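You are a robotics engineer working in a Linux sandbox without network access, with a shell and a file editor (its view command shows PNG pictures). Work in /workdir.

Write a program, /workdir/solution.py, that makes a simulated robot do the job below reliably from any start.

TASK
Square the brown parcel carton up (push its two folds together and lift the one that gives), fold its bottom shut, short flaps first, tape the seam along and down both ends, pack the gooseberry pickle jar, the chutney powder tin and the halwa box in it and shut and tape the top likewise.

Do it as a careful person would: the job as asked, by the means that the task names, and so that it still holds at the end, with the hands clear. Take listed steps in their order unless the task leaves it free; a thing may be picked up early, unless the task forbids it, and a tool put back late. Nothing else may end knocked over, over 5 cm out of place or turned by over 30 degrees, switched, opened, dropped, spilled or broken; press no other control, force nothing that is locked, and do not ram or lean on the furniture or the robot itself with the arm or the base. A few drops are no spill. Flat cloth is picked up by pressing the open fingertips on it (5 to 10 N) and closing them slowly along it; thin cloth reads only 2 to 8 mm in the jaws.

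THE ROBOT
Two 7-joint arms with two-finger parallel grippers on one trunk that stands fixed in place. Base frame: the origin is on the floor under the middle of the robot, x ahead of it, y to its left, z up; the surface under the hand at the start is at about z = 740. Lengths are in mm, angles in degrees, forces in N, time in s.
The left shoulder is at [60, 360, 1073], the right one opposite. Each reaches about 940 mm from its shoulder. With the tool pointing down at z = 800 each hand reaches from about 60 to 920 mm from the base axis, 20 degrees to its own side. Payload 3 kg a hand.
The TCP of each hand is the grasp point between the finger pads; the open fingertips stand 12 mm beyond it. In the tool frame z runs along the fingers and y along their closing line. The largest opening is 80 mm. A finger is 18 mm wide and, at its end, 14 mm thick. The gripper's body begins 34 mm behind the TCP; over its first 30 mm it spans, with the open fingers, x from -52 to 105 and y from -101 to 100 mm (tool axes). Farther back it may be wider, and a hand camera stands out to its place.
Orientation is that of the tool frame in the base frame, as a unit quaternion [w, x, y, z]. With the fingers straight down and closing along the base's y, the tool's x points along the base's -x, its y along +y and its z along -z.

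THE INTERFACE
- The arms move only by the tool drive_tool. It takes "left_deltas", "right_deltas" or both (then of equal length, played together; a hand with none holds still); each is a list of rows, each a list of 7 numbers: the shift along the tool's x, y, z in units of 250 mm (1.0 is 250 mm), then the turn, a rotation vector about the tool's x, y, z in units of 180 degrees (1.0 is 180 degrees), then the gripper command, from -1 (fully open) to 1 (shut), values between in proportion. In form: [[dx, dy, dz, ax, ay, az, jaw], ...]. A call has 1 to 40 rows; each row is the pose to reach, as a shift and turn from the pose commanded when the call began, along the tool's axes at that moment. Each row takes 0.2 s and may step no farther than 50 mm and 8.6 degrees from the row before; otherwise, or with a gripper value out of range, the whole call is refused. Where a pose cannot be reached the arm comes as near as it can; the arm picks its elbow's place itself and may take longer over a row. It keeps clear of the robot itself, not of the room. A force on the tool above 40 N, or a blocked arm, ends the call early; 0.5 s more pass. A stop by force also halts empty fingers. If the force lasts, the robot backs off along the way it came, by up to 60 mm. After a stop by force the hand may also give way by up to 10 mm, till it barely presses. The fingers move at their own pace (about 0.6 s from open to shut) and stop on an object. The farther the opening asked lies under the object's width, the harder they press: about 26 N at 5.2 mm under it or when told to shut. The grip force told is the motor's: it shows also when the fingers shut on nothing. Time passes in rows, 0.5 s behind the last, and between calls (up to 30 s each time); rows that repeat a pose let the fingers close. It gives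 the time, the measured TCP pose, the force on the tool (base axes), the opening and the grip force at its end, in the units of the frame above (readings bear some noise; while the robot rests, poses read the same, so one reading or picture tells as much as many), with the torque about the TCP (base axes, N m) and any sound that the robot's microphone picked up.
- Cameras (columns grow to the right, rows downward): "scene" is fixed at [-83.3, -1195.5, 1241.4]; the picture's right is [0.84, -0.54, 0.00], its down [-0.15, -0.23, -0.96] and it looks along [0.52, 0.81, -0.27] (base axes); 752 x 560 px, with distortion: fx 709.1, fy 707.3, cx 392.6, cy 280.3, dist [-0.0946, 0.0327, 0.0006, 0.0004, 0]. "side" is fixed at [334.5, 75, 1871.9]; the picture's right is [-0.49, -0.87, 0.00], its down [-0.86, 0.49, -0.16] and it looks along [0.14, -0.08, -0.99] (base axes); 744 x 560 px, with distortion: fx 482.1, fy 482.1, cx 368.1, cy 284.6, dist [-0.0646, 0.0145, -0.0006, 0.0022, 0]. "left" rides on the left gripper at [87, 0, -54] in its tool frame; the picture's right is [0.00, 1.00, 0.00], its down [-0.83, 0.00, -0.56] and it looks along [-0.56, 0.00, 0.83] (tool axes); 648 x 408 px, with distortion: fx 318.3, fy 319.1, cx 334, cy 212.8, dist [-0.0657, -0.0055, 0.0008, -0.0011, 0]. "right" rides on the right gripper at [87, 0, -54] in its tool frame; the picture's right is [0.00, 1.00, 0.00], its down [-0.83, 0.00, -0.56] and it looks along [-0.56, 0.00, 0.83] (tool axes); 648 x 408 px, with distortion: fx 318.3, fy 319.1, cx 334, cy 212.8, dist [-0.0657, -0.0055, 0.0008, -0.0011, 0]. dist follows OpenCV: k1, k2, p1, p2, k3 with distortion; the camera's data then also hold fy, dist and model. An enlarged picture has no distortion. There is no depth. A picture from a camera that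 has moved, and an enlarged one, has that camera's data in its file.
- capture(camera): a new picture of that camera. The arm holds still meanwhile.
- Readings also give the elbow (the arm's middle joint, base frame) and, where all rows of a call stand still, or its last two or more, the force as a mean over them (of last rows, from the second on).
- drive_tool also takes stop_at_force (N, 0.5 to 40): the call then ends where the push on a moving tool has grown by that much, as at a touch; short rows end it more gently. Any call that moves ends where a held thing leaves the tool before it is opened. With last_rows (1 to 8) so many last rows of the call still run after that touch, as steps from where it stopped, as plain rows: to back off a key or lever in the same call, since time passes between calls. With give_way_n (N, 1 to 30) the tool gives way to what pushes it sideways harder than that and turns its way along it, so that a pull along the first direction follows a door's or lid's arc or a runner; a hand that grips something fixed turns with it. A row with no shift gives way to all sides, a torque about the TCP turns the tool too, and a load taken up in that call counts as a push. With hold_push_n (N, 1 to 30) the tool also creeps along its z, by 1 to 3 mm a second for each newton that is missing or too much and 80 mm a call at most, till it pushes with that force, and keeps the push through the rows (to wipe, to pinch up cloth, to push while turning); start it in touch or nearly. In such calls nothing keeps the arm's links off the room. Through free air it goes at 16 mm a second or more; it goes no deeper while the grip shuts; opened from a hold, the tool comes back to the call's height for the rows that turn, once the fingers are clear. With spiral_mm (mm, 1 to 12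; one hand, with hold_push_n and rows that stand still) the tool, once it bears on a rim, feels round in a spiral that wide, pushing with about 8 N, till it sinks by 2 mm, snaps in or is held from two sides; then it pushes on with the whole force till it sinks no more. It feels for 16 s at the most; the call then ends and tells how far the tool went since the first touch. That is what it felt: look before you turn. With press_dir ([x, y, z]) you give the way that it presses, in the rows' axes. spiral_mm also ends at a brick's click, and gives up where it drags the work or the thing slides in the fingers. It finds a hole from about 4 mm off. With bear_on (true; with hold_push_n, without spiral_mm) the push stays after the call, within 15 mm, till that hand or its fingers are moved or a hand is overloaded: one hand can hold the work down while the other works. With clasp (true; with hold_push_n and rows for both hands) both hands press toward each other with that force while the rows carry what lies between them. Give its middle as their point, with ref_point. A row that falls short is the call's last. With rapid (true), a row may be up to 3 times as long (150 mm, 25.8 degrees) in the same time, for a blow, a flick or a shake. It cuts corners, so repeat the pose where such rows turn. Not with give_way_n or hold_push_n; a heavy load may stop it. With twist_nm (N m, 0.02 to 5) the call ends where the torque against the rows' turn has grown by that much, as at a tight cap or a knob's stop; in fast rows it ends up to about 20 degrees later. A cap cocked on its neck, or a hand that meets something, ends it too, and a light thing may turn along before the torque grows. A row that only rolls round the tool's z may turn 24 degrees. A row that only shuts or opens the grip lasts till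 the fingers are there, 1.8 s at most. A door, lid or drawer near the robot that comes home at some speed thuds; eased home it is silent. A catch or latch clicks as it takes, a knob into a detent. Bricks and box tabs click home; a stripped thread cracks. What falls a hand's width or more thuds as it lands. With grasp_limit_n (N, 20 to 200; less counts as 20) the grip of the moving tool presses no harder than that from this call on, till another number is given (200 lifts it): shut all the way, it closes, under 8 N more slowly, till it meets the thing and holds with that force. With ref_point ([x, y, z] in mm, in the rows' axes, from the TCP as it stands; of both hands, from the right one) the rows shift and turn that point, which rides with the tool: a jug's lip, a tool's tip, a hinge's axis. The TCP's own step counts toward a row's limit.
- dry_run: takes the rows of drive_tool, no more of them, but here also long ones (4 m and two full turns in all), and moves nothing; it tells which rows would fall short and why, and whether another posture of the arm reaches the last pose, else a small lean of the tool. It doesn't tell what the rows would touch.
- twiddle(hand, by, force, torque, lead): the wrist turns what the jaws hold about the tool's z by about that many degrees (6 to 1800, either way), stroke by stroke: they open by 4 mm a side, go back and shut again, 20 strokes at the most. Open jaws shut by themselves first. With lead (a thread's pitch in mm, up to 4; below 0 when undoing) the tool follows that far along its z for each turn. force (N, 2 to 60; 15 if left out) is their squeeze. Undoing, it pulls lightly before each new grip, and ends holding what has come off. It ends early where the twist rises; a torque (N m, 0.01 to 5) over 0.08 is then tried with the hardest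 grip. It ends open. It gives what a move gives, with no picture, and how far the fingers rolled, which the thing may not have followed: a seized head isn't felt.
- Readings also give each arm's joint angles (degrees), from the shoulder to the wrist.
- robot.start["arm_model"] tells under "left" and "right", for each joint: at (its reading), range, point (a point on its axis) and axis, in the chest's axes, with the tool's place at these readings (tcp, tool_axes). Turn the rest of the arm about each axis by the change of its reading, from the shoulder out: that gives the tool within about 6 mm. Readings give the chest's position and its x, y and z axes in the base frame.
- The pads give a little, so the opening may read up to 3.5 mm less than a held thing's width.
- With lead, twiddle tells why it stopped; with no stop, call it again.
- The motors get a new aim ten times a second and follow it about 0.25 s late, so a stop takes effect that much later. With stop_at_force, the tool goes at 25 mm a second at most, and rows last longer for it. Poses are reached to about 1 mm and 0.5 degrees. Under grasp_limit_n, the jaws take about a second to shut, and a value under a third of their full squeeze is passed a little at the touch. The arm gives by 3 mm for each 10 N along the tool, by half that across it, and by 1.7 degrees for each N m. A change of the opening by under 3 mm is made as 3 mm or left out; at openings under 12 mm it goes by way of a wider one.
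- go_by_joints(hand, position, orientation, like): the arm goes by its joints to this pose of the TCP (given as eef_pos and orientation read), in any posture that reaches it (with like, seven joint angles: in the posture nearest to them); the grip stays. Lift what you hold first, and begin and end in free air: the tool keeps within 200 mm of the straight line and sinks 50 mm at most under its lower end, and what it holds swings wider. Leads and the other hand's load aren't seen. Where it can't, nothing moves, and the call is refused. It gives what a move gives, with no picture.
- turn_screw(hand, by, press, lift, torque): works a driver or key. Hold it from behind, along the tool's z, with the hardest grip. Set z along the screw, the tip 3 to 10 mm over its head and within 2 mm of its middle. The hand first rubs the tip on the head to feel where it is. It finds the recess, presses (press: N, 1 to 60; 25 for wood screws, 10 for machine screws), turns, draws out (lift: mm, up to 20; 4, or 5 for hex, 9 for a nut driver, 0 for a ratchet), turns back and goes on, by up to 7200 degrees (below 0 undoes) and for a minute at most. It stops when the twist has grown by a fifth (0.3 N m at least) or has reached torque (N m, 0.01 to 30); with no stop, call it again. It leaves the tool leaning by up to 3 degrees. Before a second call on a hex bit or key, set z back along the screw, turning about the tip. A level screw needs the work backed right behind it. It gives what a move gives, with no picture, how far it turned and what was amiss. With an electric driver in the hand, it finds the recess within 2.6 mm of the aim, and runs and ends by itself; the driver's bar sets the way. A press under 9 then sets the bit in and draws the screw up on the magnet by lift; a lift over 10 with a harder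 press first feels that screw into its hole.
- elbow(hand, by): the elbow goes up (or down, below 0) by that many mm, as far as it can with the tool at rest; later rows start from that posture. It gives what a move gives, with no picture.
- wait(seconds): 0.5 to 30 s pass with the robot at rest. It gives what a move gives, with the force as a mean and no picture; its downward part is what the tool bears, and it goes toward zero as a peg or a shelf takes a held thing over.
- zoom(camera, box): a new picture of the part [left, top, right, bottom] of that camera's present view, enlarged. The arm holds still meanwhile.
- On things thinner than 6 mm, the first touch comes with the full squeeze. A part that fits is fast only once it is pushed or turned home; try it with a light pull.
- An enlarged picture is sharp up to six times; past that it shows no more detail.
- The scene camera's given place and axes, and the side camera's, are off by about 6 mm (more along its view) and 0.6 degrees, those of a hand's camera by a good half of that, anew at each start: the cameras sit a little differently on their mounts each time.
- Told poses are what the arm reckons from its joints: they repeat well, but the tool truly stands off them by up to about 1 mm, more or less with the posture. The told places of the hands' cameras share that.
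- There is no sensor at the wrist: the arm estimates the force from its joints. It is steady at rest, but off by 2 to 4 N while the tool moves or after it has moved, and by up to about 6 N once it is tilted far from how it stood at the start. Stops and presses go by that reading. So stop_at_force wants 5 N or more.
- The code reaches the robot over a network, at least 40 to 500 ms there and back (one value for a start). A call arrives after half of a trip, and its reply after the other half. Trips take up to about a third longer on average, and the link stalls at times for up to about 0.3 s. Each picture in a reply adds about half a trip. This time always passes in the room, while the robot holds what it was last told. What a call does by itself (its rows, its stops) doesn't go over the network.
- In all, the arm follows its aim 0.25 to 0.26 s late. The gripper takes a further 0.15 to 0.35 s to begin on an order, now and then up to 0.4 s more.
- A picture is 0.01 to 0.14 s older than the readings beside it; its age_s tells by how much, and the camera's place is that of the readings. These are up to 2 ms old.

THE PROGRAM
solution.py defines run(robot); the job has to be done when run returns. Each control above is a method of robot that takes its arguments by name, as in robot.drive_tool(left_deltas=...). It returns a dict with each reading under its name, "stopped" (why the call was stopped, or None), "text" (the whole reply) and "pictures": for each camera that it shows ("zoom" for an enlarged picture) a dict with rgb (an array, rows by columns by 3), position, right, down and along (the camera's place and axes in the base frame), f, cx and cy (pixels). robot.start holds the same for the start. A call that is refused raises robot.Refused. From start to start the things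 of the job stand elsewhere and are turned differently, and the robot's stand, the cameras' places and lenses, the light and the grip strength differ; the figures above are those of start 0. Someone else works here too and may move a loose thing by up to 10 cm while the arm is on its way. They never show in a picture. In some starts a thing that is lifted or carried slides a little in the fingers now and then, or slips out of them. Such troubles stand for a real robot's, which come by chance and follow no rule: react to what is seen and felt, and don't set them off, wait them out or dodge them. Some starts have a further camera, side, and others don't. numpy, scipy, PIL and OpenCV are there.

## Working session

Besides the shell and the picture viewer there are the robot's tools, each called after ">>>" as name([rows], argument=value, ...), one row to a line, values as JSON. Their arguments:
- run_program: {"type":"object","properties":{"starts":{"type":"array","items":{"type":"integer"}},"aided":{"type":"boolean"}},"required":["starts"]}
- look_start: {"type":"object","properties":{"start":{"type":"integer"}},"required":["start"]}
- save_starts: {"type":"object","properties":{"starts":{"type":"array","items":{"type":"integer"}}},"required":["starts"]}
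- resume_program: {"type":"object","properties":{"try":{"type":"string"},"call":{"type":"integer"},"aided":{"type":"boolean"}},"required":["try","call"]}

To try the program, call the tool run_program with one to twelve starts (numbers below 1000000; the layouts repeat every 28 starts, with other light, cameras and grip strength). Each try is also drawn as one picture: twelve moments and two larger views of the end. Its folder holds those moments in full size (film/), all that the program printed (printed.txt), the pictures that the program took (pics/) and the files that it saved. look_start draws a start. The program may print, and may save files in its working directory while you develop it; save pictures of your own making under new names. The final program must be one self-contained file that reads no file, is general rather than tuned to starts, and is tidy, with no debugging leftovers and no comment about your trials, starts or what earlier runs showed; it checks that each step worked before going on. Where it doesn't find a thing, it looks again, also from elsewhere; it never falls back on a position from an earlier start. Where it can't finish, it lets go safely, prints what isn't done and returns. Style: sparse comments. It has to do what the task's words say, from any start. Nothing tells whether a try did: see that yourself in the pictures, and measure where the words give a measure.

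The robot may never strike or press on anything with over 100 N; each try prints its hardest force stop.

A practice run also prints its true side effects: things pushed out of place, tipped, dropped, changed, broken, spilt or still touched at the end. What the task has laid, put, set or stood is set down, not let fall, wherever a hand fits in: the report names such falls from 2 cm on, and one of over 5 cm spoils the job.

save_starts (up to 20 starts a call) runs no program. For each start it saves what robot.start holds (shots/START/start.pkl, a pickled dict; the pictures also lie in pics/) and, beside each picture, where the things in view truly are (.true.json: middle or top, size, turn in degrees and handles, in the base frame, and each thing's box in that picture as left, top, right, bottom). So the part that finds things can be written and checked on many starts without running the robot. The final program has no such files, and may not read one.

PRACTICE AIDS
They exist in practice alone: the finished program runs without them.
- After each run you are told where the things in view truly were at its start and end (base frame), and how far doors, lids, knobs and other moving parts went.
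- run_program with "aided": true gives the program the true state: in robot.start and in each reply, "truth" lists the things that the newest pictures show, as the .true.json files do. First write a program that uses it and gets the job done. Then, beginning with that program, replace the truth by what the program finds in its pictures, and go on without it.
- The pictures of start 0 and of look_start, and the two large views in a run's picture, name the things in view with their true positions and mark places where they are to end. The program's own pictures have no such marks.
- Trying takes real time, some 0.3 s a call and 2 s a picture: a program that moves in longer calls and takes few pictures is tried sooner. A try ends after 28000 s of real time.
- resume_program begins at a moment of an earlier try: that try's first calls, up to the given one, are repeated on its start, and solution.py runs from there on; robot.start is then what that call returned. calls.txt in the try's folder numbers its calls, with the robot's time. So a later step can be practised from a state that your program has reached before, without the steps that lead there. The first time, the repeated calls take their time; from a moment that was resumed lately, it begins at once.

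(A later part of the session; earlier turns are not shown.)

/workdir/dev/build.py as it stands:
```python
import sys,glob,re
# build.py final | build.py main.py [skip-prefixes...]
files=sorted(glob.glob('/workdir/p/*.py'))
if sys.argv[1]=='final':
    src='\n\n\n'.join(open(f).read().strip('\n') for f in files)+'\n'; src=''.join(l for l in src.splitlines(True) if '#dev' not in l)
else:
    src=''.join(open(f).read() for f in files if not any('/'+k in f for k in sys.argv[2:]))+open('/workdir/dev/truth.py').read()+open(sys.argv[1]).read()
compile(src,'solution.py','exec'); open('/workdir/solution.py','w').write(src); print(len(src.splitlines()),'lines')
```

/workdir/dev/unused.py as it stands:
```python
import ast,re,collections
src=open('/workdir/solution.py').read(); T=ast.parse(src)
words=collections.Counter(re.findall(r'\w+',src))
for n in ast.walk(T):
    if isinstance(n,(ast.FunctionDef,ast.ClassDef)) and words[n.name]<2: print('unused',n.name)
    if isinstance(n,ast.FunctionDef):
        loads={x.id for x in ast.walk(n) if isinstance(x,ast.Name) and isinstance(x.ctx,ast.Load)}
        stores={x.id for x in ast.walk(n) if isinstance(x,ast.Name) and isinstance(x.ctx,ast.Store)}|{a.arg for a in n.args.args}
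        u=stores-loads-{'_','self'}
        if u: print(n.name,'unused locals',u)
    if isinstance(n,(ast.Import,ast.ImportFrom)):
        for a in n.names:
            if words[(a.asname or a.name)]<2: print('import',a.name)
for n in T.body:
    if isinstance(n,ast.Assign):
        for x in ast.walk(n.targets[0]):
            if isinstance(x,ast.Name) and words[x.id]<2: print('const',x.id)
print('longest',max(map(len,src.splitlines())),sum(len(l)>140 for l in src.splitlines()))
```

>>> resume_program(try="111_start117", call=170, aided=true)

```text
start 117: the program ran to its end; ended at 720 s after 135 calls; force stops 0; side effects: none; picture: runs/123_start117/film.png
truly, at the start (base frame, mm): brown parcel carton middle [623.0, -68.0, 742.0], turned -93.0 degrees; gooseberry pickle jar middle [569.0, 321.0, 782.0], turned -165.0 degrees; brown parcel carton inside top [579.0, -66.0, 813.0], turned -93.0 degrees; chutney powder tin middle [592.0, 234.0, 783.0], turned -165.0 degrees; halwa box middle [615.0, 147.0, 778.0], turned -165.0 degrees; food board middle [592.0, 234.0, 744.0], turned -165.0 degrees; brown parcel carton back bottom flap middle [529.0, -203.0, 751.0], turned to 0.0 degrees (shut 90.0, open 0.0); brown parcel carton front bottom flap middle [537.0, -63.0, 742.0], turned to 0.0 degrees (shut 90.0, open 0.0); brown parcel carton left bottom flap middle [542.0, -34.0, 748.0], turned to 0.0 degrees (shut 90.0, open 0.0); brown parcel carton back wall middle [616.0, -208.0, 751.0], turned to 178.0 degrees (shut 90.0, open 0.0); brown parcel carton right bottom flap middle [532.0, -233.0, 744.0], turned to -0.0 degrees (shut 90.0, open 0.0); brown parcel carton left wall middle [625.0, -38.0, 748.0], turned to 2.0 degrees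 (shut 90.0, open 0.0); brown parcel carton back top flap middle [702.0, -212.0, 751.0], turned to 0.0 degrees (shut 90.0, open 0.0); brown parcel carton left top flap middle [707.0, -42.0, 748.0], turned to 0.0 degrees (shut 90.0, open 0.0); brown parcel carton front top flap middle [709.0, -73.0, 742.0], turned to 0.0 degrees (shut 90.0, open 0.0); blue tape gun middle [581.0, -390.0, 769.0], turned 9.0 degrees
truly, at the end (base frame, mm): brown parcel carton middle [634.0, -145.0, 792.0], turned -133.0 degrees; gooseberry pickle jar middle [530.0, -137.0, 781.0], turned -157.0 degrees; brown parcel carton inside top [581.0, -97.0, 748.0], turned -133.0 degrees; chutney powder tin middle [632.0, -60.0, 782.0], turned -159.0 degrees; halwa box middle [580.0, -100.0, 777.0], turned 109.0 degrees; brown parcel carton right top flap middle [510.0, -174.0, 875.0], turned to 0.2 degrees (shut 90.0, open 0.0); brown parcel carton back top flap middle [502.0, -33.0, 863.0], turned to -55.3 degrees (shut 90.0, open 0.0); brown parcel carton left top flap middle [648.0, -24.0, 875.0], turned to -0.3 degrees (shut 90.0, open 0.0); brown parcel carton front top flap middle [655.0, -165.0, 864.0], turned to -53.9 degrees (shut 90.0, open 0.0); brown parcel carton right wall middle [510.0, -174.0, 792.0], turned to 87.2 degrees (shut 90.0, open 0.0); brown parcel carton back wall middle [524.0, -53.0, 792.0], turned to 92.8 degrees (shut 90.0, open 0.0)
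truly, parts that move: brown parcel carton back bottom flap turns from 90 (shut) to 0 (open) degrees: 0 at the start, 0 to 90.1 on the way, 90 at the end; brown parcel carton front bottom flap turns from 90 (shut) to 0 (open) degrees: 0 at the start, 0 to 90.1 on the way, 90 at the end; brown parcel carton left bottom flap turns from 90 (shut) to 0 (open) degrees: 0 at the start, 0 to 89.7 on the way, 89.7 at the end; brown parcel carton back wall turns from 90 (shut) to 0 (open) degrees: 178 at the start, 92.8 to 178 on the way, 92.8 at the end; brown parcel carton right bottom flap turns from 90 (shut) to 0 (open) degrees: -0 at the start, -0 to 89.7 on the way, 89.7 at the end; brown parcel carton left wall turns from 90 (shut) to 0 (open) degrees: 2 at the start, 2 to 87.2 on the way, 87.2 at the end; brown parcel carton back top flap turns from 90 (shut) to 0 (open) degrees: 0 at the start, -70.6 to 0 on the way, -55.3 at the end; brown parcel carton left top flap turns from 90 (shut) to 0 (open) degrees: 0 at the start, -0.3 to 0 on the way, -0.3 at the end
```

```bash
cd /workdir && grep -v "^gun \|fit \|go_by\|dry\|drive \|None None" runs/123*/log.txt | cut -c1-130 | head -60
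```

```text
== 11 pack the halwa box #170 t0 real0
item halwa 0.91 1.0 0.0
  #177 halwa ('(612.6,147.4,14.6)', np.int64(68)) ('(2.2,-1.1,179.6)', 68.0)
goal (460.0,200.0,165.0)
   #183 MOVED halwa box by[-159.   24.   -8.] to[456. 171. 770.] [740.0, 800.0]
  #183 dropped c[456. 171. 770.] yaw167.0 tilt0
item halwa 0.22 0.57 0.55
box 0.34 0.7
item halwa 0.49 1.0 0.47
box 0.47 0.8
item halwa 0.94 1.0 0.53
  #204 halwa ('(456.1,170.4,166.1)', np.int64(60)) ('(-0.2,0.6,-0.9)', 60.0)
item halwa 0.86 0.76 0.7
  #211 halwa ('(454.3,172.2,166.0)', np.int64(60)) ('(1.9,-0.8,-1.0)', 60.0)
goal (460.0,200.0,165.0)
  #217 dropped c[456. 178. 770.] yaw165.0 tilt0
item halwa 0.85 0.86 0.55
  #224 halwa ('(454.1,179.4,164.9)', np.int64(60)) ('(2.2,-0.8,-0.1)', 60.0)
goal (460.0,200.0,165.0)
   #230 MOVED halwa box by[ -8. -12.   0.] to[448. 166. 770.] [740.0, 800.0]
  #230 dropped c[448. 166. 770.] yaw158.0 tilt0
item halwa 0.86 0.88 0.68
  #237 halwa ('(445.8,167.5,157.7)', np.int64(60)) ('(2.6,-0.5,-0.3)', 60.0)
goal (460.0,200.0,165.0)
   #243 MOVED halwa box by[ 50. -67.   0.] to[498.  99. 770.] [740.0, 800.0]
  #243 dropped c[498.  99. 770.] yaw154.0 tilt0
item halwa 0.6 0.96 0.84
  #250 halwa ('(495.1,101.9,153.4)', np.int64(60)) ('(3.9,-1.3,-0.6)', 60.0)
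item halwa 0.84 0.92 0.57
  #257 halwa ('(495.4,100.9,154.5)', np.int64(60)) ('(3.2,-0.6,0.5)', 60.0)
   #264 MOVED halwa box by[  82. -199.    7.] to[ 580. -100.  777.] [747.0, 807.0]
  #264 after c[ 580. -100.  777.] yaw109.0 tilt0
inside halwa 0.8820488452911377
== 12 pack the gooseberry pickle jar #269 t638 real197
item goose 1.0 0.97 0.0
  #276 goose ('(566.4,322.5,0.3)', np.int64(76)) ('(2.1,-2.1,165.3)', 76.0)
   #286 MOVED gooseberry by[ -39. -458.   -1.] to[ 530. -137.  781.] [747.0, 815.0]
inside goose 0.9457809925079346
== 13 pack the chutney powder tin #287 t680 real239
item chutn 0.97 0.83 0.0
  #294 chutn ('(589.7,234.9,-0.0)', np.int64(78)) ('(2.0,-1.5,165.0)', 78.0)
   #304 MOVED chutney po by[  40. -294.   -1.] to[632. -60. 782.] [747.0, 817.0]
inside chutn 0.9302158951759338
== end #305 t719 real277
```

```bash
cd /workdir && rm -rf p_bak6 && cp -r p p_bak6 && python3 dev/build.py final && python3 dev/unused.py; cp solution.py final2.py
```

```text
1969 lines
longest 140 0
```

>>> run_program(starts=[125,127])

```text
start 125: the program ran to its end; ended at 669 s after 300 calls; force stops 0; side effects: none; picture: runs/124_start125/film.png
truly, at the start (base frame, mm): brown parcel carton middle [657.0, -117.0, 742.0], turned -63.0 degrees; gooseberry pickle jar middle [521.0, 119.0, 782.0], turned -59.0 degrees; brown parcel carton inside top [617.0, -137.0, 813.0], turned -63.0 degrees; chutney powder tin middle [598.0, 165.0, 783.0], turned -59.0 degrees; halwa box middle [675.0, 211.0, 778.0], turned -59.0 degrees; brown parcel carton left bottom flap middle [570.0, -127.0, 748.0], turned to 0.0 degrees (shut 90.0, open 0.0); brown parcel carton front bottom flap middle [580.0, -156.0, 742.0], turned to 0.0 degrees (shut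 90.0, open 0.0); brown parcel carton back bottom flap middle [643.0, -281.0, 751.0], turned to 0.0 degrees (shut 90.0, open 0.0); food board middle [598.0, 165.0, 744.0], turned -59.0 degrees; brown parcel carton left wall middle [643.0, -90.0, 748.0], turned to 2.0 degrees (shut 90.0, open 0.0); brown parcel carton right bottom flap middle [660.0, -306.0, 744.0], turned to -0.0 degrees (shut 90.0, open 0.0); brown parcel carton back wall middle [720.0, -242.0, 751.0], turned to 178.0 degrees (shut 90.0, open 0.0); brown parcel carton left top flap middle [717.0, -53.0, 748.0], turned to 0.0 degrees (shut 90.0, open 0.0); brown parcel carton front top flap middle [734.0, -79.0, 742.0], turned to 0.0 degrees (shut 90.0, open 0.0); blue tape gun middle [655.0, -458.0, 769.0], turned 7.0 degrees; brown parcel carton back top flap middle [797.0, -204.0, 751.0], turned to 0.0 degrees (shut 90.0, open 0.0)
truly, at the end (base frame, mm): brown parcel carton middle [627.0, -183.0, 792.0], turned -132.0 degrees; gooseberry pickle jar middle [524.0, -168.0, 781.0], turned -72.0 degrees; brown parcel carton inside top [574.0, -134.0, 748.0], turned -132.0 degrees; chutney powder tin middle [621.0, -94.0, 782.0], turned 28.0 degrees; halwa box middle [568.0, -137.0, 777.0], turned -71.0 degrees; brown parcel carton right top flap middle [526.0, -184.0, 839.0], turned to 89.9 degrees (shut 90.0, open 0.0); brown parcel carton back top flap middle [542.0, -115.0, 843.0], turned to 90.1 degrees (shut 90.0, open 0.0); brown parcel carton left top flap middle [617.0, -89.0, 839.0], turned to 89.9 degrees (shut 90.0, open 0.0); brown parcel carton front top flap middle [600.0, -159.0, 843.0], turned to 90.2 degrees (shut 90.0, open 0.0); brown parcel carton right wall middle [503.0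, -212.0, 792.0], turned to 87.2 degrees (shut 90.0, open 0.0); brown parcel carton back wall middle [516.0, -91.0, 792.0], turned to 92.8 degrees (shut 90.0, open 0.0)
truly, parts that move: brown parcel carton left bottom flap turns from 90 (shut) to 0 (open) degrees: 0 at the start, 0 to 105.1 on the way, 89.7 at the end; brown parcel carton front bottom flap turns from 90 (shut) to 0 (open) degrees: 0 at the start, -2.3 to 90.3 on the way, 90 at the end; brown parcel carton back bottom flap turns from 90 (shut) to 0 (open) degrees: 0 at the start, -2.2 to 90.3 on the way, 90 at the end; brown parcel carton left wall turns from 90 (shut) to 0 (open) degrees: 2 at the start, 2 to 94.7 on the way, 87.2 at the end; brown parcel carton right bottom flap turns from 90 (shut) to 0 (open) degrees: -0 at the start, -0 to 105.5 on the way, 89.7 at the end; brown parcel carton back wall turns from 90 (shut) to 0 (open) degrees: 178 at the start, 85.3 to 178 on the way, 92.8 at the end; brown parcel carton left top flap turns from 90 (shut) to 0 (open) degrees: 0 at the start, -0.5 to 103.8 on the way, 89.9 at the end; brown parcel carton front top flap turns from 90 (shut) to 0 (open) degrees: 0 at the start, -71.9 to 90.2 on the way, 90.2 at the end
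The carton is packed and taped.

start 127: the program ran to its end; ended at 834 s after 316 calls; force stops 0; side effects: none; picture: runs/124_start127/film.png
truly, at the start (base frame, mm): brown parcel carton middle [590.0, -60.0, 742.0], turned -90.0 degrees; gooseberry pickle jar middle [528.0, 151.0, 782.0], turned 3.0 degrees; brown parcel carton inside top [545.0, -60.0, 813.0], turned -90.0 degrees; chutney powder tin middle [523.0, 241.0, 783.0], turned 3.0 degrees; halwa box middle [518.0, 331.0, 778.0], turned 3.0 degrees; brown parcel carton back bottom flap middle [504.0, -200.0, 751.0], turned to 0.0 degrees (shut 90.0, open 0.0); brown parcel carton back wall middle [590.0, -200.0, 751.0], turned to 178.0 degrees (shut 90.0, open 0.0); brown parcel carton right bottom flap middle [508.0, -230.0, 744.0], turned to -0.0 degrees (shut 90.0, open 0.0); brown parcel carton right wall middle [590.0, -230.0, 744.0], turned to 2.0 degrees (shut 90.0, open 0.0); food board middle [523.0, 241.0, 744.0], turned 3.0 degrees; brown parcel carton front bottom flap middle [504.0, -60.0, 742.0], turned to 0.0 degrees (shut 90.0, open 0.0); brown parcel carton back top flap middle [676.0, -200.0, 751.0], turned to 0.0 degrees (shut 90.0, open 0.0); brown parcel carton left bottom flap middle [508.0, -30.0, 748.0], turned to 0.0 degrees (shut 90.0, open 0.0); brown parcel carton left wall middle [590.0, -30.0, 748.0], turned to 2.0 degrees (shut 90.0, open 0.0); brown parcel carton right top flap middle [672.0, -230.0, 744.0], turned to -0.0 degrees (shut 90.0, open 0.0); brown parcel carton front top flap middle [676.0, -60.0, 742.0], turned to 0.0 degrees (shut 90.0, open 0.0)
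truly, at the end (base frame, mm): brown parcel carton middle [591.0, -113.0, 792.0], turned -130.0 degrees; gooseberry pickle jar middle [491.0, -111.0, 781.0], turned -7.0 degrees; brown parcel carton inside top [537.0, -67.0, 748.0], turned -130.0 degrees; chutney powder tin middle [585.0, -29.0, 782.0], turned 169.0 degrees; halwa box middle [535.0, -70.0, 777.0], turned -69.0 degrees; brown parcel carton right top flap middle [490.0, -119.0, 839.0], turned to 90.0 degrees (shut 90.0, open 0.0); brown parcel carton back top flap middle [505.0, -48.0, 843.0], turned to 90.3 degrees (shut 90.0, open 0.0); brown parcel carton left top flap middle [579.0, -20.0, 839.0], turned to 90.0 degrees (shut 90.0, open 0.0); brown parcel carton front top flap middle [564.0, -90.0, 843.0], turned to 90.3 degrees (shut 90.0, open 0.0); brown parcel carton right wall middle [468.0, -147.0, 792.0], turned to 87.2 degrees (shut 90.0, open 0.0); brown parcel carton back wall middle [478.0, -25.0, 792.0], turned to 92.8 degrees (shut 90.0, open 0.0)
truly, parts that move: brown parcel carton back bottom flap turns from 90 (shut) to 0 (open) degrees: 0 at the start, -4 to 90.3 on the way, 90 at the end; brown parcel carton back wall turns from 90 (shut) to 0 (open) degrees: 178 at the start, 84.4 to 178 on the way, 92.8 at the end; brown parcel carton right bottom flap turns from 90 (shut) to 0 (open) degrees: -0 at the start, -0 to 105.7 on the way, 89.7 at the end; brown parcel carton right wall turns from 90 (shut) to 0 (open) degrees: 2 at the start, 2 to 95.6 on the way, 87.2 at the end; brown parcel carton front bottom flap turns from 90 (shut) to 0 (open) degrees: 0 at the start, -2.1 to 90.3 on the way, 90 at the end; brown parcel carton back top flap turns from 90 (shut) to 0 (open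) degrees: 0 at the start, -75.9 to 90.3 on the way, 90.3 at the end; brown parcel carton left bottom flap turns from 90 (shut) to 0 (open) degrees: 0 at the start, 0 to 105.6 on the way, 89.7 at the end; brown parcel carton left wall turns from 90 (shut) to 0 (open) degrees: 2 at the start, 2 to 95.6 on the way, 87.2 at the end
Interrupted: stopped in row 3 (right hand): the held thing left the tool; the commanded pose is now the measured one
The carton is packed and taped.
```

```bash
cd /workdir && tail -n 20 runs/124_*/printed.txt | cut -c1-250
```

```text
==> runs/124_start125/printed.txt <==
The carton is packed and taped.

==> runs/124_start127/printed.txt <==
Interrupted: stopped in row 3 (right hand): the held thing left the tool; the commanded pose is now the measured one
The carton is packed and taped.
```

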